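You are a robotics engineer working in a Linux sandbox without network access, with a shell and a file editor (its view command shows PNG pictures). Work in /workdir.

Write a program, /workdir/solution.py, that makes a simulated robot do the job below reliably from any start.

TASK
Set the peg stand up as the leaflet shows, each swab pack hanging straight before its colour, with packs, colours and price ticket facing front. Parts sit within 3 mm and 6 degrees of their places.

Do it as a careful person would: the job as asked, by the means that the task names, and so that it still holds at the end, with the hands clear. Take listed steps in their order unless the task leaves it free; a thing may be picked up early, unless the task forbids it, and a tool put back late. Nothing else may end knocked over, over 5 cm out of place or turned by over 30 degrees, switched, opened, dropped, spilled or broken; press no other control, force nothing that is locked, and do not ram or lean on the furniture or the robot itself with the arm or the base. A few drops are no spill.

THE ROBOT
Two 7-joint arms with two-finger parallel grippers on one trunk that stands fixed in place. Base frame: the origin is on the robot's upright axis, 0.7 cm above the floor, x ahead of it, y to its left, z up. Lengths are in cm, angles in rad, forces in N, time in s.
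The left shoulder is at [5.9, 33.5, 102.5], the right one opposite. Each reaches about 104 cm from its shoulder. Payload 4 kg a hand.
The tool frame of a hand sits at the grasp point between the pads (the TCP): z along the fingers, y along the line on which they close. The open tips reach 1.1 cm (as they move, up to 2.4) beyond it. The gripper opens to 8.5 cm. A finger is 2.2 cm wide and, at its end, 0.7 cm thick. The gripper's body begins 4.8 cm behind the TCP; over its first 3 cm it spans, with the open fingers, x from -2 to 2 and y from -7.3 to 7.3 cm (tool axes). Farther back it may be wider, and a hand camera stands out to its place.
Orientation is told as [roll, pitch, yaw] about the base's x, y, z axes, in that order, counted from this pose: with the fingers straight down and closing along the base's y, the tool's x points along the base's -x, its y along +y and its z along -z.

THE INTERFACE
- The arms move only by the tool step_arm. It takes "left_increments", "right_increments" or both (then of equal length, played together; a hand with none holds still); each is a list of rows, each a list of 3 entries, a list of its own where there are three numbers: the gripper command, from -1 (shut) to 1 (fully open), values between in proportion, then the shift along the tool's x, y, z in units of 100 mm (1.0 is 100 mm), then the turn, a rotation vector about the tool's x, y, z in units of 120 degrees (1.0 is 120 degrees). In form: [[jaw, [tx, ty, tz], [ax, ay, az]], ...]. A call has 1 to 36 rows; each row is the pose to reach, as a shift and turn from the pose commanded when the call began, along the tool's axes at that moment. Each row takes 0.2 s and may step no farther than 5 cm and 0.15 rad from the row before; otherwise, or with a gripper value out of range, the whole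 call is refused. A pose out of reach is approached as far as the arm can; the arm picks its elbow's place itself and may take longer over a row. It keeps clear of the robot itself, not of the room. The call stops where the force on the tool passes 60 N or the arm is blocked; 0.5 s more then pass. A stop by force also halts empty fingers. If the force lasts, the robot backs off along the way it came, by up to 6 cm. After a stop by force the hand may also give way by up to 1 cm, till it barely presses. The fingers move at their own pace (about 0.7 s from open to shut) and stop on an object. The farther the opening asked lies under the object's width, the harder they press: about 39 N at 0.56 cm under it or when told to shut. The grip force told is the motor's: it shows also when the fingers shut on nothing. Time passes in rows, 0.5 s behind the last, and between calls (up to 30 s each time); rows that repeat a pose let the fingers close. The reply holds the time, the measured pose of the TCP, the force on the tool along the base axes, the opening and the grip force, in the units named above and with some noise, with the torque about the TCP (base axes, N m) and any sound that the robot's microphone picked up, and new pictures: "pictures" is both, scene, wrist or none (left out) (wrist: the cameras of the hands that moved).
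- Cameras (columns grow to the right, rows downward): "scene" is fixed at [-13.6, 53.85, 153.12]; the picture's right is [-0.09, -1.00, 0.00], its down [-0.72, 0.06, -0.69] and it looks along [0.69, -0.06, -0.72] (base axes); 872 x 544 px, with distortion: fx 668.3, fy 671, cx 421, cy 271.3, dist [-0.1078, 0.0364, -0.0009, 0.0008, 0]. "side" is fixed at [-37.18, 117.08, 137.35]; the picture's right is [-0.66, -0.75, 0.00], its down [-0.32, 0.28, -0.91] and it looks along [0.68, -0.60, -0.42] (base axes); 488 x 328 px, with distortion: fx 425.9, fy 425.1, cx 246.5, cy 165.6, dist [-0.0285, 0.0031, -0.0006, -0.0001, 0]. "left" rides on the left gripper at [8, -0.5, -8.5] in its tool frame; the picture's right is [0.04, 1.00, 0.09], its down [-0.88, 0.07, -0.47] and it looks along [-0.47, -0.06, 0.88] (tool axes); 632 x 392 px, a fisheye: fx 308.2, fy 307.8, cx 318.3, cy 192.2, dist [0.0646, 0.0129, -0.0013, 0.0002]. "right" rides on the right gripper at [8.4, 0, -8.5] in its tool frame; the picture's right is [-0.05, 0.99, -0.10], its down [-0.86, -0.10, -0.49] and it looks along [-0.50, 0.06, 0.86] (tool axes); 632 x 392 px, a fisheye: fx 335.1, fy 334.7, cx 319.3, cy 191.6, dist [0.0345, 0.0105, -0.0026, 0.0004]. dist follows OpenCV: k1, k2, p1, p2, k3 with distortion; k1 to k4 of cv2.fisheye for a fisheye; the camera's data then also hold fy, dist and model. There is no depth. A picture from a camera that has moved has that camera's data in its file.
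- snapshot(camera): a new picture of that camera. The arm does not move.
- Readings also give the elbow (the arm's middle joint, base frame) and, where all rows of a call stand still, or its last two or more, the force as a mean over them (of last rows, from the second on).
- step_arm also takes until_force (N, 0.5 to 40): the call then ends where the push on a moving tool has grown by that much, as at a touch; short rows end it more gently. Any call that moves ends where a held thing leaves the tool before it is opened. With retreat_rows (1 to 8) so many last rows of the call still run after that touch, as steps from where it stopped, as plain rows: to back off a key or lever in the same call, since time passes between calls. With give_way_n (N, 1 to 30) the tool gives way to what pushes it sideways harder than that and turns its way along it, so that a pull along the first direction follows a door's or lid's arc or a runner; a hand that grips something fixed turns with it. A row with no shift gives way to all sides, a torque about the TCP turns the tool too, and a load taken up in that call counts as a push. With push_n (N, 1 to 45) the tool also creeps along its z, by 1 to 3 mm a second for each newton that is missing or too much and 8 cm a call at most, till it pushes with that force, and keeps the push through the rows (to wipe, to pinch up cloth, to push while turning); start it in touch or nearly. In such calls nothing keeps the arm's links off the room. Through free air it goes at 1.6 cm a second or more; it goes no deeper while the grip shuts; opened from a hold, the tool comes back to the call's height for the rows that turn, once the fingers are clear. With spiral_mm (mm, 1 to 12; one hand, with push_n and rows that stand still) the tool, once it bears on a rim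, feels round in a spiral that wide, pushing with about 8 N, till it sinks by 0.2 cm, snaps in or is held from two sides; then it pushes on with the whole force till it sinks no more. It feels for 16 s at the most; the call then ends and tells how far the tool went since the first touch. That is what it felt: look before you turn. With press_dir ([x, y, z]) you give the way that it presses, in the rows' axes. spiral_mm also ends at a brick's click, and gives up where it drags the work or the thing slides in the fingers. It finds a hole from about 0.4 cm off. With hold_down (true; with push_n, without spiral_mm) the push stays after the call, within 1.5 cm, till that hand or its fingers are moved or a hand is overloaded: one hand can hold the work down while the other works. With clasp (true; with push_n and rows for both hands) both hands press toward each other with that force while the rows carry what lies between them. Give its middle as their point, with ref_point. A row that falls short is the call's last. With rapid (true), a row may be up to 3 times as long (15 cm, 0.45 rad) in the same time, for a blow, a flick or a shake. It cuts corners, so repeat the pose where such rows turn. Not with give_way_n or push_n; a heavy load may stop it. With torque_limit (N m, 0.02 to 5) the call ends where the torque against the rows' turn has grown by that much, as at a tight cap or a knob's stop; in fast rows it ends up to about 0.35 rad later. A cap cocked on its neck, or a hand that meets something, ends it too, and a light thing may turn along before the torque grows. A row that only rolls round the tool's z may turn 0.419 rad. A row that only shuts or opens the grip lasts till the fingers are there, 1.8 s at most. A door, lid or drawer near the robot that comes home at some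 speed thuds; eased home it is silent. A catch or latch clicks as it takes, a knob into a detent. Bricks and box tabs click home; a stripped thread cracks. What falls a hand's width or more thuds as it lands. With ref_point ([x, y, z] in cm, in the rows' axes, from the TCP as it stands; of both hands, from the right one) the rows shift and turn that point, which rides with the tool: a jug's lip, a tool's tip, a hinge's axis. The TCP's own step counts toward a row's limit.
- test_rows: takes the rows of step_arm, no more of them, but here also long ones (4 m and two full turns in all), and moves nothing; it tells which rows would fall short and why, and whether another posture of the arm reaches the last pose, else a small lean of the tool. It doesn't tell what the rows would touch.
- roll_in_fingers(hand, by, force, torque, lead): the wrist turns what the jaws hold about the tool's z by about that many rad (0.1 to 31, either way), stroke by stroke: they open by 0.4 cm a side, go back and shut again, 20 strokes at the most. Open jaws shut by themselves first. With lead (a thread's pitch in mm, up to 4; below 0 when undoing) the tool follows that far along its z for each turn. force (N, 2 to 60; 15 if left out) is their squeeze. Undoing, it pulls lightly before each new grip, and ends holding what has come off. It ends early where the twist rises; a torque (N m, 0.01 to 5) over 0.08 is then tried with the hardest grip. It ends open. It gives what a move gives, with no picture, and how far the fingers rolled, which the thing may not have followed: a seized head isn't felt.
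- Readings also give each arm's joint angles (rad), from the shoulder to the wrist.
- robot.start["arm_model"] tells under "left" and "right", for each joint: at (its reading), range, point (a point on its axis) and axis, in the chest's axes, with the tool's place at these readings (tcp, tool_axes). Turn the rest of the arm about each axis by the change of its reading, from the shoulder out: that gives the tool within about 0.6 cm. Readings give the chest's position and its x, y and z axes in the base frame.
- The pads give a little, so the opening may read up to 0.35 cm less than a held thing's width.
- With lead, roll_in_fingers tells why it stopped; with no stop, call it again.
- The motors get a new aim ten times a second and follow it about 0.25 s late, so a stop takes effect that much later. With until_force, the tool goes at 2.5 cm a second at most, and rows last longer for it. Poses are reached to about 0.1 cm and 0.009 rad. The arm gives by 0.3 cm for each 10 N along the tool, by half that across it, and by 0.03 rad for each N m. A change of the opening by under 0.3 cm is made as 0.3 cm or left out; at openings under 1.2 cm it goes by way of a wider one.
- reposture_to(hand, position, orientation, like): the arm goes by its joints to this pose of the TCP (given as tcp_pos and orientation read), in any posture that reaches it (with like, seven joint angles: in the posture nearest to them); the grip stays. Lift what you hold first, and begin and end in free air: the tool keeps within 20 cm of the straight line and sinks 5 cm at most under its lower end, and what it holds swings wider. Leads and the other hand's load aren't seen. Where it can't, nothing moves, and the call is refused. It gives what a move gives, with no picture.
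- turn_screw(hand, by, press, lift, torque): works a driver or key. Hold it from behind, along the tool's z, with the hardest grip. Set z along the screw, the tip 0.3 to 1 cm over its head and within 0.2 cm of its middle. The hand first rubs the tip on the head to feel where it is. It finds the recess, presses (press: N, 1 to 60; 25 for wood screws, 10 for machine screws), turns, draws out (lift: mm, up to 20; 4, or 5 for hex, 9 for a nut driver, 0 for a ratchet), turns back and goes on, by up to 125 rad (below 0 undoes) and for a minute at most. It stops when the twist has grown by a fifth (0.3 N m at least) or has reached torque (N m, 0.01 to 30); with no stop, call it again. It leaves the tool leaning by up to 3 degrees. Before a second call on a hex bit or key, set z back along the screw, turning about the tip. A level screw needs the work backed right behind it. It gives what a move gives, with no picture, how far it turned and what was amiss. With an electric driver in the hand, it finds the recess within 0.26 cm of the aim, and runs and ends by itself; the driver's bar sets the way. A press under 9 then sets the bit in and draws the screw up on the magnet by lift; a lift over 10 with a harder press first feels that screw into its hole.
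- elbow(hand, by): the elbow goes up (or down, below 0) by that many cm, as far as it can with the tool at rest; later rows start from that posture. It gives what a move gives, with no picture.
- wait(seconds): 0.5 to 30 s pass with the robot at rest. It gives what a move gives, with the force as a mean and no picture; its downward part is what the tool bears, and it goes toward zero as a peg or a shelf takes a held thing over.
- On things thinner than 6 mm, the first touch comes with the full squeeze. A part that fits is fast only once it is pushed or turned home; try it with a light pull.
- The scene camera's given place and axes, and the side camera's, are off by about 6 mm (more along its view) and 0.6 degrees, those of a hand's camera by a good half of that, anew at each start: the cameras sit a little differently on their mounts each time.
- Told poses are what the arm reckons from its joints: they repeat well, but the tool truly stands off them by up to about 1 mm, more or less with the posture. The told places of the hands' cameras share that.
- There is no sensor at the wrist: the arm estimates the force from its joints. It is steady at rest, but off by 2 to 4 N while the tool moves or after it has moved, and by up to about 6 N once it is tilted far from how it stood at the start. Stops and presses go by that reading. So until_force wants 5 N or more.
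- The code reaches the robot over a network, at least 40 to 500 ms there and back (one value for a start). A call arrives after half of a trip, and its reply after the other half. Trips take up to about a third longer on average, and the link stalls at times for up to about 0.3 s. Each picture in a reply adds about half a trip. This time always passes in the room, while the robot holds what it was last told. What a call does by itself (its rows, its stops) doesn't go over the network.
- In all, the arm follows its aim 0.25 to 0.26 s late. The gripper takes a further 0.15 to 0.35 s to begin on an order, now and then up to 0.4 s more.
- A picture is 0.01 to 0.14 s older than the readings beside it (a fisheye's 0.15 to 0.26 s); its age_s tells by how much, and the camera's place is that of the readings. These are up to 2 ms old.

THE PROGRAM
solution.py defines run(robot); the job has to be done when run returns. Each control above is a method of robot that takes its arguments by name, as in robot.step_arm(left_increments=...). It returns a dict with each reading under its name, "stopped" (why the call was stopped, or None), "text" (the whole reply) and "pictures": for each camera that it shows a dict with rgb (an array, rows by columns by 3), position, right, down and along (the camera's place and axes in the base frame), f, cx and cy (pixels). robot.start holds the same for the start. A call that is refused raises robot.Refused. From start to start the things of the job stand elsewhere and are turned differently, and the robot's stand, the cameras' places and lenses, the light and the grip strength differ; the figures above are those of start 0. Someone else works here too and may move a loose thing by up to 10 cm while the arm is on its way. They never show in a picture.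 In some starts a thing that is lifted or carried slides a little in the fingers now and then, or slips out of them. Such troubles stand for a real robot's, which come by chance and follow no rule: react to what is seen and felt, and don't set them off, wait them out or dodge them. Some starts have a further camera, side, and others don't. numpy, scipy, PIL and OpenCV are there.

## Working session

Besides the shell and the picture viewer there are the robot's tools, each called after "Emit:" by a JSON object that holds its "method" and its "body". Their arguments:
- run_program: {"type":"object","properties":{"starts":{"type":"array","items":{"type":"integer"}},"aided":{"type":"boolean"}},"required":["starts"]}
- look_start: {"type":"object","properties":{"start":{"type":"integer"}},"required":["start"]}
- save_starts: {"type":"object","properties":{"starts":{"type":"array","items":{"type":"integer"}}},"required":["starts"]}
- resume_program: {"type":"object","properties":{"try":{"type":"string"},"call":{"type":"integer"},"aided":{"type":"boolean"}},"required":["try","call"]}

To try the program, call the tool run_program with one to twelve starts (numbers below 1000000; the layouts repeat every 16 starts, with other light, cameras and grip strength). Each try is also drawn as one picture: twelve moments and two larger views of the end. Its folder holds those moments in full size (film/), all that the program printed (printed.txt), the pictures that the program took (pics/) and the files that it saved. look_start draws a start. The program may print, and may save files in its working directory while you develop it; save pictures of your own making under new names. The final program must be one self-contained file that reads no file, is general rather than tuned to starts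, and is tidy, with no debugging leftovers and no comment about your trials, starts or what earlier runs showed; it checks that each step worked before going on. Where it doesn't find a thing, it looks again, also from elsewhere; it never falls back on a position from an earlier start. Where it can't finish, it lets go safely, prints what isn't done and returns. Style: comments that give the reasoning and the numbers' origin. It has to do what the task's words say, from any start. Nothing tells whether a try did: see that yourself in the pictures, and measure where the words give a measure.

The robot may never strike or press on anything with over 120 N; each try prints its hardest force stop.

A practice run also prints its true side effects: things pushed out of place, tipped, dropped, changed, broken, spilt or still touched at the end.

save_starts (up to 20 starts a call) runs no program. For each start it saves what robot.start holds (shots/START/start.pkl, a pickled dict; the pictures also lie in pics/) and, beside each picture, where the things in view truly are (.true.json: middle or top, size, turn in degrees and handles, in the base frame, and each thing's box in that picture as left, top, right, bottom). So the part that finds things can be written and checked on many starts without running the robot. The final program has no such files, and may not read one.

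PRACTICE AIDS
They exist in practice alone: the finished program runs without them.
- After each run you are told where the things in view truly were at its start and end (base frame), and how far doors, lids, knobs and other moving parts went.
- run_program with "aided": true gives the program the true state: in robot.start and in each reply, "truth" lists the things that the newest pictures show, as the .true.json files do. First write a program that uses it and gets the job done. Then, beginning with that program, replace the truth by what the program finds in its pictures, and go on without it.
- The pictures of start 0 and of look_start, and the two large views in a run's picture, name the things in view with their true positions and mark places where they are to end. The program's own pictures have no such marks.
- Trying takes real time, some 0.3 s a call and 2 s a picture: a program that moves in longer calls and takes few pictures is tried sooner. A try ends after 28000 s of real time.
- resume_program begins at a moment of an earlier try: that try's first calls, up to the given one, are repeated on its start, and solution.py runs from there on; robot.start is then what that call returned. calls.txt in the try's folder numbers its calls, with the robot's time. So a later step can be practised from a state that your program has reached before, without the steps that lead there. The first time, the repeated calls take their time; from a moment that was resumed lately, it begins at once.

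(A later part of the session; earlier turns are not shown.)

```bash
cd /workdir && cat src/f_job.py
```

```text
# ---------------------------------------------------------------- taking and holding

SPARE = 0.8     # the jaws come to a part, and leave it, at least this much wider than it is
# Free places to stand a part on, in front of the rail and the foot and on the bench at the left.
RESTS = ((-25, -10), (-12, -10), (3, -10), (-45, -4), (-45, 8))
# The hands meet over the board in easy reach of both: over the bare foot, or beside the stand.
MEETINGS = ((0, -5, 26), (20, -10, 26))
WITHDRAWN = 20              # so far back from there the right hand can turn, clear of the left


class Grasp:
    """A way to hold a part: the tool's pose in the part's frame and the width between the pads.

    The hand comes from, and goes to, a pose that lies by back along the fingers. The jaws are
    asked for squeeze less than the width; from 0.56 cm on that is their full force. The
    tips may reach by grazes below the part. A rough grasp only serves to pick up what has fallen;
    a snug one is shaped to just pass the packs that already hang.
    """

    def __init__(self, tips, fingers, camera, width, cost=0.0, squeeze=0.8, back=5.5, grazes=0, rough=False, snug=False):
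        self.pose = frame(tips, fingers, camera) @ shift(z=-tip_reach(width))
        self.width, self.cost, self.shut, self.back = width, cost, max(width - squeeze, 0), back
        self.grazes, self.rough, self.snug = grazes, rough, snug

    def hand(self):
        """The open hand on its way to the part, in the part's frame."""
        hand = hand_boxes(self.width + SPARE)
        return hand.at(self.pose @ shift(z=-self.grazes)) + hand.at(self.pose @ shift(z=-self.back))


def leaning(side, degrees):
    """The fingers' direction when the hand leans so far from the part's top toward that side."""
    return -Z * np.cos(np.radians(degrees)) - side * np.sin(np.radians(degrees))


def grasps(part, scale):
    """The ways to hold a part."""
    wide, thick, high = part.size
    if part.kind == "pack":
        # Lightly by the blister's sides: that spares the card, and the camera sees hole and peg.
        return [Grasp((0, -1.45, high - 5.55), leaning(-Y, 12), Y, 4.4 * scale, squeeze=0.3, back=8, snug=True)]
    if part.kind == "panel":
        # By a tooth, as near the middle as lets the camera look past the end at the slot.
        return [Grasp((wide / 2 - 6) * side + (high - 3.4) * Z, -Z, side, thick) for side in (X, -X)]
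    if part.kind == "ticket":
        # By an end, leaning outward, so that the hand passes under and beside the hanging packs.
        return [Grasp((wide / 2 - 1.05) * side + (high - 1.25) * Z, leaning(side, lean), Z, thick,
                      (65 - lean) / 15, back=3.5, snug=True) for side in (X, -X) for lean in (55, 60, 65)]
    # A hook may lie any way. The tips go as far past its middle as peg and bench allow.
    by_faces = [Grasp(-past * side + up * scale * Z, leaning(side, lean),
                      camera * np.cross(Y, leaning(side, lean)), thick, cost)
                for side in (X, -X) for camera in (1, -1)
                for lean, past, up, cost in ((0, 0, 1.7, 0), (0, 0, 2.9, 1.5), (45, -0.15, 1.8, 1),
                                             (60, 0.15, 2.35, 1.5), (90, 0.55, 2.7, 2),
                                             (110, 0.3, 2.9, 2.5), (130, -0.05, 2.9, 3))]
    by_sides = [Grasp((0, y, up * scale), leaning(-Y, lean), camera * np.cross(X, leaning(-Y, lean)), wide, 1)
                for lean, y, up in ((0, -0.5, 1.7), (45, -0.2, 1.9), (135, -0.2, 1.9)) for camera in (1, -1)]
    return by_faces + by_sides


def rough_grasps(part, scale):
    """The ways to pick up a part that has fallen: a flat one gently, across its width."""
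    wide, thick, high = part.size
    if part.kind == "pack":
        # By the blister; face down, by the card where the blister stiffens it.
        return [Grasp((0, y, up * scale), leaning(side, lean), camera * np.cross(X, leaning(side, lean)),
                      width, abs(lean - 90) / 30 + abs(up - 5.8) / 3, squeeze=0.25, rough=True)
                for lean in (50, 70, 90, 110, 130) for up in (4.6, 5.8, 7)[2 * (lean > 120):] for camera in (1, -1)
                for corner in [1.1 * abs(np.cos(np.radians(lean)))]
                for side, y, width in ((-Y, -0.35 - corner, 4.4 * scale), (Y, -0.9 + corner, 5.6 * scale))]
    if part.kind == "ticket":
        return [Grasp((x, -side * thick / 2, high / 2), -side * Y, camera * X, high, 0.5 * (x == 0), squeeze=0.55, grazes=0.35, rough=True)
                for x in (-3.5, 0, 3.5) for side in (1, -1) for camera in (1, -1)]
    if part.kind == "hook":
        # Where its block is hemmed in, it is lifted out by the peg, from whatever side is free.
        return [Grasp(scale * (along * PEG[1] + (1 - along) * PEG[0]) + 0.5 * np.cos(lean) ** 4 * fingers, fingers,
                      camera * np.cross(np.cross(side, Y), fingers), 2 * PEG_RADIUS, abs(lean), rough=True)
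                for around in np.radians(np.arange(0, 360, 22.5)) for side in [turn(around * Y)[:3, 2]]
                for lean in (-0.6, -0.3, 0, 0.3, 0.6, 1, QUARTER) for fingers in [np.sin(lean) * Y - np.cos(lean) * side]
                for along in (0.45, 0.85) for camera in (1, -1)]
    # The panel is wider than the jaws, so the fingers go into the notches beside a tooth.
    return [Grasp((x * scale / 2, 0, NOTCH_FLOOR * scale + 1.35 + abs(lean - 90) / 70) + 0.4 * leaning(side, lean), leaning(side, lean),
                  camera * np.cross(X, leaning(side, lean)), (NOTCHES[2] - NOTCH_WIDTH) * scale, abs(lean - 90) / 15,
                  grazes=0.35 + abs(lean - 90) / 50, rough=True)
            for x in NOTCHES[::2] for side in (Y, -Y) for lean in (70, 90, 110, 125) for camera in (1, -1)]


def helper_grasps(part, scale):
    """The ways in which the other hand holds such a part while it is taken anew."""
    wide, thick, high = part.size
    if part.kind == "pack":
        return [Grasp(scale * (x * side + (0, -0.7, up)), leaning(side, lean), camera * np.cross(Y, leaning(side, lean)),
                      thick, squeeze=0.3)
                for side in (X, -X) for camera in (1, -1) for lean, x, up in ((90, 0, 1.6), (135, 0, 2))]
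    inset, leans = (2.2, (45, 75)) if part.kind == "ticket" else (3.5, (90,))
    return [Grasp((wide / 2 - inset) * side + part.middle, leaning(side, lean), camera * Z, thick)
            for side in (X, -X) for camera in (1, -1) for lean in leans]


class Handler(Bench):
    """Takes parts, watches them in the fingers and lets them go."""

    def __init__(self, robot):
        super().__init__(robot)
        self.grasp = None       # how the load is held
        self.gripped = None     # the load's pose in the tool frame when it was last known for sure
        self.origins = {}       # where each kind of part was first taken from
        self.missed = []        # the tool's poses at the grips that failed
        self.dragged = []       # from where, and which way, things were dragged: once is enough

    def effort(self, T, grasp, but=None):
        """How awkward it is to have a part at T in this grasp; infinite if it can't be done."""
        tools = [T @ grasp.pose @ shift(z=-back) for back in (0, grasp.back)]
        if tools[0][2, 2] > 0.1:
            return np.inf
        strain = max(self.arm.posture(tool)[1] for tool in tools)
        if strain > 3:
            return np.inf
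        packs = [thing for thing in self.built if grasp.snug and thing.part.kind == "pack"]
        around = self.obstacles(but, *packs) + (self.kit.leaflet + self.kit.ground).at(self.board)
        room = grasp.hand().at(T).gap(around)
        return strain + 0.3 / room if room > 0.12 else np.inf

    def taking(self, thing, T, grasp):
        """The cost of taking the thing at T with this grasp, which is shunned if it has failed there."""
        tool = T @ grasp.pose
        misses = sum(norm((tool - other)[:3, 3]) < 1 and tool[:3, 2] @ other[:3, 2] > 0.97 for other in self.missed)
        return np.inf if misses and grasp.rough else grasp.cost + self.effort(T, grasp, thing) + 2 * misses

    def plan(self, thing, goals):
        """The cheapest way to one of the goals: its cost, the first grasp, and the pose in which
        to put the thing down if it has to be taken anew on the way (only hooks stand firmly)."""
        options = grasps(thing.part, self.kit.scale)
        first = np.array([self.taking(thing, thing.pose, grasp) for grasp in options])
        onward = last = np.array([min(self.effort(T, grasp, thing) for T in goals) for grasp in options])
        log("plan", first, "\n     ", last)  #dev
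        rests = self.rests(thing) if thing.part.kind == "hook" and (first + last).min() > 5 else []
        if rests:
            table = np.array([[grasp.cost / 2 + self.effort(T, grasp, thing) for grasp in options] for T in rests])
            for _ in range(2):
                via = table + (table + onward).min(1, keepdims=True) + 1
                onward = np.minimum(last, via.min(0))
        best = np.argmin(first + onward)
        rest = rests[via[:, best].argmin()] if onward[best] < last[best] else None
        log("chosen", best, (first + onward)[best], None if rest is None else (inv(self.board) @ rest)[:3].round(1).tolist())  #dev
        return (first + onward)[best], options[best], rest

    def rests(self, thing):
        """Poses in which the thing could be put down, at the two places with the most room."""
        around, places = self.obstacles(thing), np.array(RESTS) * self.kit.scale
        places = sorted((self.board @ shift(*place, self.kit.floor(place)) for place in places),
                        key=lambda T: -min(Boxes(T, (1, 1, 1)).gap(around), 2.5))[:2]
        stances = [stance for stance, _ in thing.part.stances[:4]]
        if thing.part.kind != "hook":
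            stances += [thing.part.resting(turn(QUARTER * axis)) for axis in (X, -X)]
        poses = [T @ turn(angle * Z) @ stance for T in places for stance in stances
                 for angle in np.radians(np.arange(0, 360, 45))]
        return [T for T in poses if thing.part.solid.at(T).gap(around) > 0.7]

    def grip(self, thing, grasp, doubt=0.05):
        """Grip the thing, whose place is known to about doubt, checking that it is there."""
        arm, part, around = self.arm, thing.part, self.obstacles(thing)
        tool = thing.pose @ grasp.pose
        spares = (SPARE,) if grasp.rough and part.kind == "panel" else (2.0, 1.5, 1.1, SPARE)
        spare = max(spares, key=lambda s: min(hand_boxes(grasp.width + s).at(tool).gap(around), s / 2))
        arm.grip(grasp.width + spare)
        self.go(tool @ shift(z=-grasp.back))
        view = self.look()
        T, share = refine(part, [view], thing.pose, around, (doubt,) * 3 + (doubt / 15,) * 3, part.middle)
        report(self, "hover", Thing(part, T), [view], share, cover(part, [view], T[None]), spare, (T - thing.pose)[:3, 3])  #dev
        if share * cover(part, [view], T[None])[0] < 0.06:
            raise Failed("it is no longer where it was seen")
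        tool = T @ grasp.pose
        self.missed.append(tool)
        if grasp.grazes:
            arm.line(tool @ shift(z=0.8), step=0.2, until_force=6)
            depth = (inv(tool) @ arm.tool)[2, 3]
            there = depth > -0.6
            log("grazed", apply(inv(tool), arm.tool[:3, 3]))  #dev
            # The tips swing forward as they close; pressed down hard, they would drag the board.
            arm.follow(arm.aim @ shift(z=np.clip(0.35 - depth, tip_reach(arm.opening) - tip_reach(grasp.width), 0)))
        else:
            there = arm.line(tool, until_force=10)
        if not there:
            raise Failed("the fingers met something on their way to it")
        arm.grip(grasp.shut)
        log("gripped", arm.opening, grasp.width, arm.force)  #dev
        self.grasp, self.gripped = grasp, shift(z=(inv(arm.tool) @ tool)[2, 3]) @ inv(grasp.pose)
        if self.empty() or arm.opening > grasp.width + 0.4:
            raise Failed("the fingers did not close on it")
        self.missed.pop()
        (self.built if thing in self.built else self.loose).remove(thing)
        self.origins.setdefault(part.name, T)
        self.load = Thing(part, self.gripped)
        self.load.place = thing.place

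    def take(self, thing, grasp, lift):
        """Grip the thing and lift it; from under the pegs it is drawn forward."""
        stand = sum((other.solid for other in self.built), NO_BOXES)
        before_stand = thing in self.loose and apply(inv(self.board), thing.middle)[1] < PANEL_Y
        self.grip(thing, grasp)

        def clear_above(out):
            body = self.body().at(pose(-out * self.board[:3, 1]) @ self.arm.aim)
            return all(body.at(shift(z=up)).gap(stand) > 0.5 for up in range(1, 20, 2))

        out = next(filter(clear_above, range(12)), 0) if before_stand else 0
        out and log("out", out)  #dev
        way = [pose(up * Z - out * self.board[:3, 1]) @ self.arm.aim for up in (0.3, lift)]
        if not self.arm.line(shift(z=0.3) @ self.arm.aim, *way, until_force=20):
            raise Failed("it did not lift freely")
        self.check_load()

    def empty(self):
        """Whether the jaws have reached the opening asked, which a part between them prevents."""
        return self.arm.opening < self.grasp.shut + 0.08

    def check_load(self, hanging=True):
        """See how the load lies in the fingers, where it can only slide and turn along the pads.

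        A hook or pack that hangs freely may have slid down, and a panel that is held flat may
        droop. Each guess but the first has to fit clearly better to be believed.
        """
        view, part = self.look(), self.load.part
        guesses = [(self.gripped, 0), (self.load.pose, 0.05)]
        if hanging and part.kind in ("hook", "pack"):
            guesses += [(pose(-down * view.tool[2, :3]) @ self.load.pose, 0.09) for down in (0.5, 1, 1.5, 2)]
        if self.grasp.rough and part.kind == "panel":
            guesses += [(self.gripped @ turn(droop * X, (part.size[2] - 0.7) * Z), 0.05) for droop in np.arange(-2, 2, 0.08)]
        found = []
        for start, handicap in guesses:
            x, share = fit(part, [view], lambda x: view.tool @ nudge(x) @ start,
                           (0.2, 0.05, 0.2, 0.003, 0.05, 0.003), (16, 12, 8, 5, 3, 2), self.obstacles())
            found.append(Thing(part, nudge(x) @ start, share - handicap))
        best = max(found, key=lambda thing: thing.merit)
        D = best.pose @ self.grasp.pose  #dev
        report(self, "load", Thing(part, view.tool @ best.pose, best.merit), [view], D[:3, 3].round(2), np.degrees(rotvec(D)).round(1), found.index(best), self.arm.opening)  #dev
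        if best.merit < 0.15 or self.empty():
            raise Failed("it is not in the fingers as it was taken")
        self.load.pose = best.pose
        return view

    def holding(self, T):
        """The tool's pose with the load at T."""
        return T @ inv(self.load.pose)
< truncated lines 246-552 >
...ed(-self.lean()) @ panel.pose @ over.pose, self.board[:3, 1]
        # Without packs the panel may stay leaning back, so the other finger follows it forward.
        arm.line(*[pose(y * back) @ upright for y in (ROCKING * high + play + 0.1, 0.25 - play, 0)], step=0.12)
        self.note_rocking(-self.lean())
        self.undone.update(PACKS)
        arm.follow(shift(z=4) @ upright)

    # -- panel, hooks and ticket

    def tap(self, foot, place):
        """Stand the load on its lower edge at this place on the foot, as one squares a deck of cards.

        The camera sees panel and ticket edge on and can't tell if they have slid or sagged. The
        touch turns them level between the pads and tells how low they hang.
        """
        # The ticket comes from the front, under the packs.
        self.go(foot.pose @ place @ shift(0, -2.3 * (self.load.part.kind == "ticket"), 3.5) @ self.grasp.pose)
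        self.measure(foot, [self.look()])
        tool = foot.pose @ place @ self.grasp.pose
        self.arm.follow(shift(z=2.3) @ tool)
        self.look()  #dev
        if self.arm.line(shift(z=-1) @ tool, step=0.2, until_force=12):
            raise Failed("it was not felt to touch the foot")
        log("tap", self.arm.tool[2, 3] - tool[2, 3], self.arm.force)  #dev
        self.gripped = self.load.pose = inv(self.grasp.pose) @ shift(z=tool[2, 3] - self.arm.tool[2, 3])

    def seat(self, base, home):
        """Lower the load into its slot or notch, which has 0.1 cm of play.

        Tilted, with one corner first, it only has to be right across the slot. That corner then
        feels for the slot's end, and the rest is turned down after it.
        """
        arm, part, k = self.arm, self.load.part, self.kit.scale
        hook = part.kind == "hook"
        depth, rise, press = np.multiply(SEATS[part.kind], (k, 1, 1))
        legs = HOOK_SLOT * k * hook         # a hook's legs reach this far below the bridge that sits
        side = np.sign(apply(self.grasp.pose, (2, 0, -10))[0]) * (-1 if hook else 1)
        corner, inset = np.array([side * part.size[0] / 2, 0, legs]), 0.45 * rise

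        def at(x, y, z, tilt=1):
            """The tool's pose with the leading corner so far from its corner of the opening."""
            return self.holding(base.pose @ home @ shift(side * x, y, depth + z)
                                @ turn(tilt * side * rise / part.size[0] * Y, corner))

        def corners():
            """How far the two lower corners are from their places."""
            both = np.array([corner, corner * (-1, 1, 1)])
            return apply(inv(base.pose @ home) @ self.held().pose, both) - both

        def now(tag, *more):  #dev
            log(tag, *more, ((corners()[0] - depth * Z) * (side, 1, 1)).round(2), round(corners()[1, 2] - depth, 2), (arm.force @ self.board[:3, :3]).round(1))  #dev

        if hook:
            self.go(at(-inset, -3, legs + 2.5))
            self.check_load()
            self.arm.follow(at(-inset, 0, legs + 2.3))
        else:
            self.tap(base, home @ shift(0, -0.35 - part.size[1], depth))
        for y in (0, 0.06, -0.06, 0.12, -0.12, 0.2, -0.2):
            self.arm.follow(at(-inset, 0, legs + 0.8))
            self.measure(base, [self.check_load()])
            self.arm.follow(at(-inset, y, legs + 0.5))
            if not arm.line(at(-inset, y, -rise / 2), step=0.2, until_force=6):
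                now("blocked", y)  #dev
                continue
            now("entered", y)  #dev
            wall = 0
            if not arm.line(at(press, y, -rise / 2), step=0.12, until_force=6):
                wall = side * corners()[0, 0]
            now("slid", wall)  #dev
            arm.line(at(wall + min(press, 0.25), y, -0.6 * rise, 0), step=0.15, angle=0.04)
            now("upright")  #dev
            arm.line(at(wall, y, -0.9 * depth, 0), at(wall, y, -depth - 1.5, 0), step=0.2, until_force=8)
            now("home")  #dev
            self.check_load(hanging=False)
            now("seen")  #dev
            if corners()[:, 2].max() < 0.5:
                return
            self.arm.follow(shift(z=depth + legs + 0.5 - corners()[:, 2].min()) @ arm.aim)
        raise Failed("it did not go in")

    # -- packs

    def on_peg(self, y, drop):
        """A hanging pack's pose in the hook's frame, with its hole by drop under the peg's axis."""
        k = self.kit.scale
        height = np.interp(-y, -PEG[:, 1] * k, PEG[:, 2] * k) - drop
        return shift(0, y, height) @ turn(PACK_LEAN * X) @ shift(z=-PACK_HOLE * k)

    def hanging(self, hook, y, drop):
        """The same in the base frame, but square to the board however the hook is turned."""
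        T = hook.pose @ self.on_peg(y, drop)
        return turn(rotvec(self.board @ inv(hook.pose)), apply(T, PACK_HOLE * self.kit.scale * Z)) @ T

    def thread(self, hook):
        """Bring the pack's hole over the peg, as far as its place."""
        k = self.kit.scale
        tip = PEG[1, 1] * k

        def at(y, drop):
            return self.holding(self.hanging(hook, y, drop))

        self.go(at(tip - 3.5, 0))
        self.check_load()
        for drop in (0, 0.3, -0.3):
            self.arm.follow(at(tip - 0.8, drop))
            view = self.check_load()
            self.measure(hook, [view])
            peg = np.linspace(*PEG * k, 12)[5:10, None] + np.linspace(-0.2 * X, 0.2 * X, 5)
            if view.paint_at("steel", apply(hook.pose, peg))[..., 0].max(1).mean() < 0.25:
                self.note_fallen(hook)
                raise Failed("its hook is no longer there")
            before = self.load.pose
            went = self.arm.line(at(tip - 0.4, drop), at(PACK_Y * k, drop), step=0.3, angle=0.04, until_force=6)
            log("thread", went, self.arm.force @ self.board[:3, :3])  #dev
            self.measure(hook, [self.check_load(hanging=False)])
            # A peg that misses the hole is felt, or it turns the pack in the fingers.
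            if went and norm(rotvec(inv(before) @ self.load.pose)) < 0.12:
                return
        self.arm.follow(at(tip - 2, drop))
        raise Failed("its hole did not go over the peg")

    def hang(self, hook):
        """Lower the threaded pack till the peg bears it."""
        k = self.kit.scale
        poses = [self.hanging(hook, PACK_Y * k, drop) for drop in (0.1, HOLE_PLAY * k + 0.1)]
        self.arm.line(*map(self.holding, poses), step=0.15, angle=0.04)
        log("lowered", self.arm.force @ self.board[:3, :3])  #dev

    # -- the steps

    def arrived(self):
        """Whether the load is within a peg's free length of the place that it is meant for."""
        if self.load.place is None:
            return False
        base, home = self.load.place
        return norm(apply(base.pose @ home, self.load.part.middle) - self.held().middle) < 3

    def install(self, name, attempt):
        """Fetch such a part, unless it is in the hand, and leave it at its place."""
        places = self.places(name)
        goals = [base.pose @ home for base, home in places]
        if not self.load:
            self.fetch(name, goals, attempt // 2)
        if self.grasp.rough:
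            self.hand_over(goals[0])
        self.load.place = min(places, key=lambda place: self.effort(place[0].pose @ place[1], self.grasp))
        base, home = self.load.place
        if self.load.part.kind == "pack":
            if not self.arrived():
                self.thread(base)
            self.hang(base)
        else:
            self.seat(base, home)
        self.release(self.built)
        self.undone.update(PANEL)
        if len(places) == 1:                # that was the last one, so other sightings were false
            self.loose = [thing for thing in self.loose if thing.part.name != name]

    def review(self, thing):
        """Look at a thing on the stand; gives how far it is shifted and turned from its place."""
        (base, home), part, k = thing.place, thing.part, self.kit.scale
        pack = part.kind == "pack"
        anchor, target = PACK_HOLE * k * Z * pack, apply(base.pose @ home, 0.8 * part.size[2] * Z)
        # Weight keeps a pack plumb. From the front its edges are lost against its stripe.
        doubt = (0.2, 0.3, 0.15, 0.01, 0.015, 0.08) if pack else (0.2, 0.2, 0.3, 0.03, 0.04, 0.08)
        front = 0.05 if pack else -0.5
        for aside, distance in ((0.45, 18), (0.2, 22)):
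            views = self.look_at(target, [self.board[:3, :3] @ (x, front, 1) for x in (aside, -aside)], distance)
            if not views:
                continue
            self.measure(base, views)
            place = self.hanging(base, PACK_Y * k, HOLE_PLAY * k) if pack else base.pose @ home
            guesses = {"pack": [shift(y=y) for y in (-2, -1, 1)], "panel": [turn(a * X) for a in (-ROCKING, ROCKING)]}
            fits = [refine(part, views, place @ guess, self.obstacles(thing), doubt, anchor, (14, 10, 7, 5, 3, 2))
                    for guess in [np.eye(4)] + guesses.get(part.kind, [shift(z=0.7), shift(z=1.4)])]
            T, share = max(fits, key=lambda fitted: fitted[1] + 0.05 * (fitted is fits[0]))
            off = inv(place) @ T
            report(self, "review", Thing(part, T), views, share, cover(part, views, T[None]), (apply(off, anchor) - anchor).round(2), np.degrees(rotvec(off)).round(1))  #dev
            if share > 0.25:
                thing.pose = T
                if part.kind == "panel":
                    self.stripes = stripes(views, T, k)
                return apply(off, anchor) - anchor, rotvec(off)
        self.note_fallen(thing)
        raise Failed("it is not seen at its place")

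    def note_fallen(self, thing):
        """Have the thing, and all that it bore, looked for on the bench under where it last was."""
        self.built = [other for other in self.built if other is not thing]
        for borne in [other for other in self.built if other.place[0] is thing]:
            self.note_fallen(borne)
        self.loose.append(Thing(thing.part, shift(z=self.board[2, 3] - thing.pose[2, 3]) @ thing.pose))
        self.fell[thing.part.name] = thing.pose[:3, 0]
        self.undone.update(item for item in sum(STEPS, []) if item[0] == thing.part.name)

    def recover(self):
        """Get the hand clear after a step went wrong, and note it if the load is gone."""
        arm = self.arm
        if self.load and self.empty():
            (self.built.append if self.arrived() else self.note_fallen)(self.held())
            self.load = None
        if not self.load:
            arm.grip(arm.opening + SPARE * (self.grasp is not None and arm.opening < self.grasp.width + 0.5))
        elif self.load.part.kind == "pack" and self.arrived():
            return                          # it is on its peg, and would lift the hook out
        self.arm.follow(shift(z=4) @ arm.aim)
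        if self.load and self.load.part.kind == "hook":
            self.set_aside()                # a new grip undoes any slide that the camera missed

    def in_place(self, thing, leeway):
        """Whether a thing on the stand is seen to sit right.

        The task allows 0.3 cm and 0.1 rad. Slots and notches hold their parts that well once they
        are down, except that the panel's lean shifts the hooks by 0.17 cm for each 0.01 rad.
        A pack is free to slide along its peg and to turn.
        """
        shifted, turned = map(abs, self.review(thing))
        if thing.part.kind == "pack":
            return shifted[1] < 0.2 * leeway and turned[2] < 0.05 * leeway
        if thing.part.kind == "panel" and len(self.built) > 1:
            return turned[0] < 0.009 * leeway
        return shifted[2] < 0.4 and turned.max() < 0.1

    def correct(self, thing):
        """Right a laden panel; take any other thing in the hand, to be placed anew."""
        log("AGAIN")  #dev
        if thing.part.kind == "panel" and len(self.built) > 1:
            self.square_up()
        else:
            self.take(thing, thing.grasp, 0.3 if thing.part.kind == "pack" else 4)

    def settle(self, name, count):
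        """See to it that the count-th part of this name sits in its place; False if that fails."""
        for attempt in range(ATTEMPTS):
            if name.endswith("pack") and len(self.on_stand("hook")) < len(NOTCHES):
                break
            try:
                log("=====", name, attempt)  #dev
                if self.load or len(self.on_stand(name)) < count:
                    self.install(name, attempt)
                elif name == "panel" and attempt == 0 and len(self.built) > 1:
                    self.square_up()
                thing = self.on_stand(name)[:count][-1]
                if self.in_place(thing, 1 + 0.1 * attempt):
                    checkpoint(self, "s%d" % len(self.built))  #dev
                    return len(self.on_stand(name)) >= count
                if attempt < ATTEMPTS - 1:
                    self.correct(thing)
            except (Failed, self.robot.Refused) as trouble:
                print(f"{name}: {trouble}")
                log("TROUBLE", name, trouble)  #dev
                with contextlib.suppress(Failed, self.robot.Refused):
                    self.recover()
                if isinstance(trouble, Hopeless):
                    break
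        with contextlib.suppress(Failed, self.robot.Refused):
            self.leave()
        if self.load:
            raise Failed(f"the {name} could not be put down")
        return False

    def leave(self):
        """Put down what is still held, and lift the hand clear."""
        if self.load and self.empty():
            self.recover()
        elif self.load and self.arrived():
            self.release(self.built)
        elif self.load:
            self.set_aside()
        self.arm.follow(self.arm.within_reach(shift(z=5) @ self.arm.aim))

    def go_through(self):
        """Take the steps in turn, as far as their parts get on to the stand."""
        for step in STEPS:
            for item in step:
                if item in self.undone and self.settle(*item):
                    self.undone.discard(item)
            if any(len(self.on_stand(name)) < count for name, count in step):
                self.setbacks += 1
                return

    def run(self):
        # The left hand does the job. The right one draws in, out of the left wrist's way.
        self.helper.follow(self.helper.within_reach(shift(y=-20, z=3) @ self.helper.aim))
        self.find_board()
        checkpoint(self, "board")  #dev
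        for _ in range(ROUNDS):
            if self.setbacks < 2:
                self.go_through()


def run(robot):
    job = Job(robot)
    _D['job'] = job  #dev
    try:
        job.run()
    except (Failed, robot.Refused) as trouble:
        print(f"Stopped: {trouble}")
    with contextlib.suppress(Failed, robot.Refused):
        job.leave()
    undone = sorted({name for name, _ in job.undone})
    print("Not done: " + ", ".join(undone) if undone else "The peg stand is set up.")
```

```bash
cd /workdir && sed -n 244,555p src/f_job.py
```

```text
        """The tool's pose with the load at T."""
        return T @ inv(self.load.pose)

    def held(self):
        """The load as it stands in the base frame."""
        thing = Thing(self.load.part, self.arm.tool @ self.load.pose)
        thing.place, thing.grasp = self.load.place, self.grasp
        return thing

    def release(self, things):
        """Open the fingers and draw them back; the load joins that list of things."""
        things.append(self.held())
        things is self.built and self.look()  #dev
        self.arm.grip(self.grasp.width + SPARE)
        self.load = None
        self.arm.follow(self.arm.aim @ shift(z=-self.grasp.back))
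        return things[-1]

    def put_down(self, T):
        """Lower the load at T till it is felt to stand, and let go."""
        self.go(self.holding(shift(z=3.5) @ T))
        with contextlib.suppress(Failed):
            self.check_load()
        self.arm.line(self.holding(shift(z=2) @ T), self.holding(shift(z=-1.5) @ T), step=0.2, until_force=6)
        return self.release(self.loose)

    def set_aside(self):
        """Put the load down at a free place or back in its holder, upright if that can be done."""
        part = self.load.part
        options = [(self.effort(T, self.grasp) - 2 * T[2, 2], T) for T in self.rests(self.load)]
        if part.kind != "hook" and not self.grasp.rough:
            options += [(self.effort(T, self.grasp) - 9, T) for T in self.origins[part.name] @ [np.eye(4), turn(np.pi * Z)]]
        cost, T = min(options, key=cost_of, default=(np.inf, None))
        if not np.isfinite(cost):
            raise Failed("there is no room to put it down")
        return self.put_down(T)

    # -- parts that have fallen

    def way_up(self, thing, T):
        """The cost of the best grasp for the fallen thing if it lay at T, and that grasp."""
        return min(((self.taking(thing, T, grasp), grasp) for grasp in rough_grasps(thing.part, self.kit.scale)),
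                   key=cost_of, default=(np.inf, None))

    def drags(self, thing):
        """Ways to slide the fallen thing to where it can be gripped, the shortest first: the pose
        of the shut fingers on its upper face, and the shift."""
        part, around = thing.part, self.obstacles(thing) + self.kit.leaflet.at(self.board)
        inside = apply(thing.pose, part.middle + 0.2 * part.size * np.array([0 * X, X, -X, Z, -Z]))
        spots = [spot for column in np.linspace(inside + 3 * Z, inside, axis=1) for spot in column[thing.solid.hold(column)][:1]]
        presses = [(i / 4 + abs(lean) / 40, hand_pose(spot, side, lean) @ shift(z=-tip_reach(0) - abs(lean) / 40))
                   for i, spot in enumerate(spots) for side in range(0, 360, 30) for lean in (0, 25, 45, -25)]
        presses = sorted(((cost + self.arm.posture(T)[1], T) for cost, T in presses), key=cost_of)
        presses = [T for cost, T in presses if cost < 4 and hand_boxes(0).at(T).gap(around) > 0.3]
        lifted = thing.solid.at(shift(z=0.3))
        for length in (2.5, 5, 8, 12):
            options = []
            for way in length * np.array([level(angle) for angle in np.radians(np.arange(0, 360, 30))]):
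                steps = [pose(share * way) for share in np.linspace(0.2, 1, 5)]
                if (apply(inv(self.board), thing.middle + way)[1] > -12
                        and not any(norm(start - thing.middle) < 1.5 and tried @ unit(way) > 0.8 for start, tried in self.dragged)
                        and min(lifted.at(S).gap(around) for S in steps) > min(lifted.gap(around), 0) - 0.05):
                    options.append((self.way_up(thing, steps[-1] @ thing.pose)[0], steps))
            for cost, steps in sorted(options, key=cost_of):
                for T in presses if np.isfinite(cost) else ():
                    if all(hand_boxes(0).at(S @ T).gap(around) > 0.3 for S in steps):
                        yield T, steps[-1][:3, 3] * (1 + 1 / length)

    def drag(self, thing):
        """Slide a fallen thing into the open, under a light press of the fingertips."""
        arm = self.arm
        for press, way in self.drags(thing):
            log("drag", way @ self.board[:3, :3], (inv(self.board) @ press)[:3].round(1).tolist())  #dev
            self.dragged.append((thing.middle, unit(way)))
            arm.grip(0)
            self.go(press @ shift(z=-4))
            arm.line(shift(z=0.8) @ press, shift(z=-1.5) @ press, step=0.3, until_force=6)
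            arm.line(pose(way) @ arm.aim, step=0.4, push_n=7, press_dir=(-arm.aim[2, :3]).tolist())
            log("dragged", arm.force, (arm.tool - press)[:3, 3] @ self.board[:3, :3])  #dev
            thing.pose = pose(way) @ thing.pose
            return arm.follow(arm.aim @ shift(z=-5))
        raise Failed("there is no way to take it as it lies")

    def meetings(self, helping, onward):
        """Ways to hand the load over with these grasps: the cost, the right hand's pose, and how
        far that hand then rolls. The left one comes from above, the right one from its own side."""
        helper, place = self.helper, apply(self.board, MEETINGS[bool(self.built)])
        rolls = np.radians(np.arange(0, 360, 15))
        for aside, down in itertools.product((-0.4, 0, 0.4), (0, 0.3, 0.6)):
            fingers = level(heading(place - helper.shoulder) + aside) - down * Z
            tools = [frame(place, fingers, Z) @ turn(roll * Z) for roll in rolls]
            give, take = (np.array([self.effort(T, grasp) if (T @ grasp.pose)[2, 2] < -0.6 else np.inf
                                    for T in tools @ inv(helping.pose)]) for grasp in (self.grasp, onward))
            for i in np.flatnonzero(np.isfinite(give)):
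                joints, strain = helper.posture(tools[i])
                if max(strain, helper.posture(tools[i] @ shift(z=-WITHDRAWN))[1]) < 3:
                    for roll, cost in zip(wrap(rolls - rolls[i]), give[i] + strain + take):
                        yield cost + helper.strain(joints + roll * np.eye(7)[6]), tools[i], roll

    def reach_in(self, tool):
        """Turn the right hand well clear of the left, and bring it to this pose along its fingers."""
        helper, clear = self.helper, tool @ shift(z=-WITHDRAWN)
        posture = helper.posture(clear, like=helper.posture(tool)[0])[0]
        if posture is not None:
            helper.reposture(clear, posture)
        if not (helper.is_at(clear) and helper.line(tool @ shift(z=-5))
                and helper.line(tool, until_force=12) and helper.is_at(tool)):
            raise Failed("the right hand did not get to it")

    def hand_over(self, goal):
        """Have the right hand hold the load and roll it upright, and take it anew for this goal."""
        part, k, helper = self.load.part, self.kit.scale, self.helper
        self.grasp.pose = inv(self.load.pose)
        onwards = [(grasp.cost + self.effort(goal, grasp), grasp) for grasp in grasps(part, k)]
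        cost, tool, roll, helping, onward = min(
            ((cost + more, tool, roll, helping, onward)
             for cost, onward in onwards if np.isfinite(cost) for helping in helper_grasps(part, k)
             if helping.hand().gap(self.grasp.hand() + onward.hand()) > 0.4
             for more, tool, roll in self.meetings(helping, onward)), key=cost_of, default=[np.inf] * 5)
        if not np.isfinite(cost):
            raise Failed("the hands can't both hold it")
        log("hand over", cost, np.degrees(roll), (inv(self.board) @ tool)[:3].round(1).tolist())  #dev
        self.go(self.holding(tool @ inv(helping.pose)))
        self.check_load()
        if norm(rotvec(self.load.pose @ self.grasp.pose)) > 0.3:
            raise Failed("it has turned in the fingers")
        parked, joints = helper.tool, helper.joints
        try:
            helper.grip(helping.width + 2.5)
            self.reach_in(self.held().pose @ helping.pose)
            self.look()  #dev
            helper.grip(helping.shut)
            log("helper", helper.opening, helping.width, helper.force)  #dev
            if helper.opening < helping.shut + 0.08:
                raise Failed("the right hand did not close on it")
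            self.guest = hand_boxes(helper.opening).at(helper.tool)
            thing, rolled = self.release(self.loose), pose(helper.aim[:3, 3], tool[:3, :3]) @ turn(roll * Z)
            self.arm.follow(self.arm.aim @ shift(z=-5))
            self.go(rolled @ inv(helping.pose) @ onward.pose @ shift(z=-onward.back - 4))
            helper.follow(rolled)
            thing.pose, self.guest = helper.tool @ inv(helping.pose), hand_boxes(helper.opening).at(helper.tool)
            self.grip(thing, onward, 0.25)
        finally:
            self.dismiss(helping, parked, joints)
        self.check_load()

    def dismiss(self, helping, parked, joints):
        """Send the right hand back. If it is left with the part, it first lowers it to the board."""
        helper = self.helper
        if not self.load and helping.shut + 0.08 < helper.opening < helping.width + 0.5:
            self.arm.grip(self.arm.opening + SPARE)
            self.arm.follow(self.arm.aim @ shift(z=-9))
            self.go(self.board @ hand_pose(*SURVEY[0]))
            over = self.board @ hand_pose((15, -11, 26) if self.built else MEETINGS[0], 90, 40)
            helper.line(frame(over[:3, 3], over[:3, 2], helper.aim[:3, 0]))
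            helper.line(shift(z=self.board[2, 3] - over[2, 3]) @ helper.aim, step=0.5, until_force=8)
        helper.grip(helping.width + 2)
        self.guest = NO_BOXES
        if not helper.is_at(parked):
            helper.line(helper.within_reach(helper.aim @ shift(z=-WITHDRAWN)))
            helper.reposture(parked, joints)

    # -- fetching

    def locate(self, name, skip):
        """A loose thing of this name, seen from near; the whole bench is searched if need be."""
        for again in range(3):
            if again:
                aside = shift(3 * again - 3, 3 * again - 3)
                self.take_stock(self.tour([self.board @ aside @ hand_pose(*view) for view in SURVEY + OUTSKIRTS]))
            # Hooks that lie need the room at the notches most, so they come first.
            known = sorted((thing for thing in self.loose if thing.part.name == name),
                           key=lambda thing: (thing.merit < 0.12, thing.pose[2, 2] > 0.7, round(thing.middle[0])))
            for i in range(len(known)):
                thing = self.inspect(known[(skip + i) % len(known)])
                if thing:
                    return thing
        raise Hopeless("it was not found")

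    def fetch(self, name, goals, skip):
        """Get such a part into the hand, if possible held so that it can go to one of the goals."""
        thing = self.locate(name, skip)
        for _ in range(5):
            cost, grasp, rest = self.plan(thing, goals)
            if not np.isfinite(cost):
                (cost, grasp), rest = self.way_up(thing, thing.pose), None
            if np.isfinite(cost):
                self.take(thing, grasp, 22 if grasp.rough and name == "panel" else 3)   # it may droop
                if rest is None and not (grasp.rough and name == "hook"):
                    return
                thing = self.set_aside() if rest is None else self.put_down(rest)
            elif name == "hook" or abs(thing.pose[2, 1]) > 0.6:
                self.drag(thing)
            else:
                raise Failed("there is no way to take it as it stands")
            thing = self.inspect(thing)
            if not thing:
                break
        raise Failed("it did not stay as it was put")


# ---------------------------------------------------------------- the job

# The leaflet's steps: a part's name, and how many such are then on the stand. Each part that goes
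# in shakes the panel, which has to be righted, and that in turn may shift the packs. So the steps
# are gone through till all have been checked since they were last disturbed.
PANEL, TICKET = [("panel", 1)], [("ticket", 1)]
HOOKS, PACKS = [("hook", count) for count in (1, 2, 3)], [(colour + " pack", 1) for colour in COLOURS]
STEPS = (PANEL, HOOKS, PANEL, PACKS, TICKET)
ROUNDS, ATTEMPTS = 5, 5
# The depth of each part's slot or notch; how much higher the trailing corner is held on the way
# in; and how far past its expected place the slot's end is felt for.
SEATS = {"panel": (2.0, 1.4, 0.3), "hook": (1.6, 0.6, 0.2), "ticket": (1.3, 1.5, 0.8)}
ROCKING = 0.05                  # the panel's play of 0.1 cm over its slot's depth
PACK_Y = -2.94                  # a pack's place along its peg, from the leaflet's view from above
PACK_LEAN = np.radians(5)       # a pack hangs so, because the blister's weight is before the card
HOLE_PLAY = 0.4                 # the hole's radius less the peg's


class Job(Handler):
    """Sets the stand up."""

    def __init__(self, robot):
        super().__init__(robot)
        self.undone, self.setbacks = set(sum(STEPS, [])), 0

    def on_stand(self, name):
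        return [thing for thing in self.built if thing.part.name == name]

    def places(self, name):
        """The free places for such a part: the thing that takes it, and its pose in that one's frame."""
        k = self.kit.scale
        if name in ("panel", "ticket"):
            y = PANEL_Y if name == "panel" else TICKET_Y
            return [(Thing(self.kit.foot, self.board), shift(0, y * k, (FOOT_TOP - SEATS[name][0]) * k))]
        panel, hooks = self.built[0], self.on_stand("hook")
        if name == "hook":
            homes = [shift(x * k, 0, (NOTCH_FLOOR - HOOK_SLOT) * k) for x in NOTCHES]
            return [(panel, home) for home in homes
                    if all(norm((panel.pose @ home - hook.pose)[:3, 3]) > 3 for hook in hooks)]
        hooks.sort(key=lambda hook: hook.middle @ panel.pose[:3, 0])
        return [(hooks[self.stripes.index(name.split()[0])], self.on_peg(PACK_Y * k, HOLE_PLAY * k))]

    # -- the panel's lean

    def pivot(self):
        """The point halfway down its slot about which the panel rocks."""
        return apply(self.built[0].pose, SEATS["panel"][0] / 2 * self.kit.scale * Z)

    def lean(self):
        """How far the panel leans back."""
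        return self.built[0].pose[:3, 2] @ self.board[:3, 1]

    def rocked(self, angle):
        """The turn that leans the panel back by this angle."""
        return turn(-angle * self.board[:3, 0], self.pivot())

    def note_rocking(self, angle):
        rocking = self.rocked(angle)
        for thing in self.built:
            if thing.part.kind != "ticket":
                thing.pose = rocking @ thing.pose

    def measure(self, base, views):
        """Bring up to date the pose of the thing that takes a part.

        The board is loose on the bench, and the panel rocks in its slot with all that it bears. So
        the fit starts from several places or leans, of which the last known is favoured.
        """
        others = sum((thing.solid for thing in self.loose + self.built if thing is not base),
                     self.held().solid if self.load else NO_BOXES)
        starts = [base.pose]
        if base in self.built:
            others += self.kit.foot.boxes.at(self.board)
            starts += [self.rocked(lean - self.lean()) @ base.pose for lean in np.linspace(-ROCKING, ROCKING, 7)]
        else:
            starts += [base.pose @ shift(x, y) for x in (-0.5, 0, 0.5) for y in (-0.8, -0.4, 0, 0.4, 0.8)]
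        doubt = {"foot": (0.1, 0.1, 0.01, 1e-4, 1e-4, 0.003), "panel": (0.02, 0.05, 0.02, 0.01, 1e-4, 0.003),
                 "hook": (0.1, 0.2, 0.03, 0.005, 0.003, 0.02)}[base.part.kind]
        fits = [refine(base.part, views, T, others, doubt) for T in starts]
        T, share = max(fits, key=lambda fitted: fitted[1] + 0.12 * (fitted is fits[0]))
        report(self, "base", Thing(base.part, T), views, share)  #dev
        if share > 0.35:
            if base in self.built:
                was, now = (apply(P, 2 * base.part.middle) - self.pivot() for P in (base.pose, T))
                self.note_rocking((now - was) @ self.board[:3, 1] / now[2])
            elif norm((T - self.board)[:3, 3]) > 0.25:      # more than the foot's play between its stops
                log("BOARD MOVED", (inv(self.board) @ T)[:3, 3])  #dev
                for thing in self.built:
                    thing.pose = T @ inv(self.board) @ thing.pose
                self.board = T
            base.pose = T

    def square_up(self):
        """Lean the panel back between open fingers, and let it come upright again.

        That levers its lower edge against the slot's front wall, so that the packs' weight finds
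        no play in which to tip it forward.
        """
        panel, k, arm = self.built[0], self.kit.scale, self.arm
        play, (_, thick, high) = 0.7, panel.part.size
        options = [Grasp(NOTCHES[2] / 2 * k * side + (high - 1.1) * Z, -Z, side, thick + 2 * play) for side in (X, -X)]
        over = min(options, key=lambda grasp: arm.posture(panel.pose @ grasp.pose)[1])
        arm.grip(over.width)
        self.go(shift(z=3) @ panel.pose @ over.pose)
        self.measure(panel, [self.look()])
        if not arm.line(panel.pose @ over.pose, step=0.4, until_force=6):
            raise Failed("the fingers did not go over the panel")
        upright, back = self.rocked(-self.lean()) @ panel.pose @ over.pose, self.board[:3, 1]
        # Without packs the panel may stay leaning back, so the other finger follows it forward.
        arm.line(*[pose(y * back) @ upright for y in (ROCKING * high + play + 0.1, 0.25 - play, 0)], step=0.12)
        self.note_rocking(-self.lean())
```

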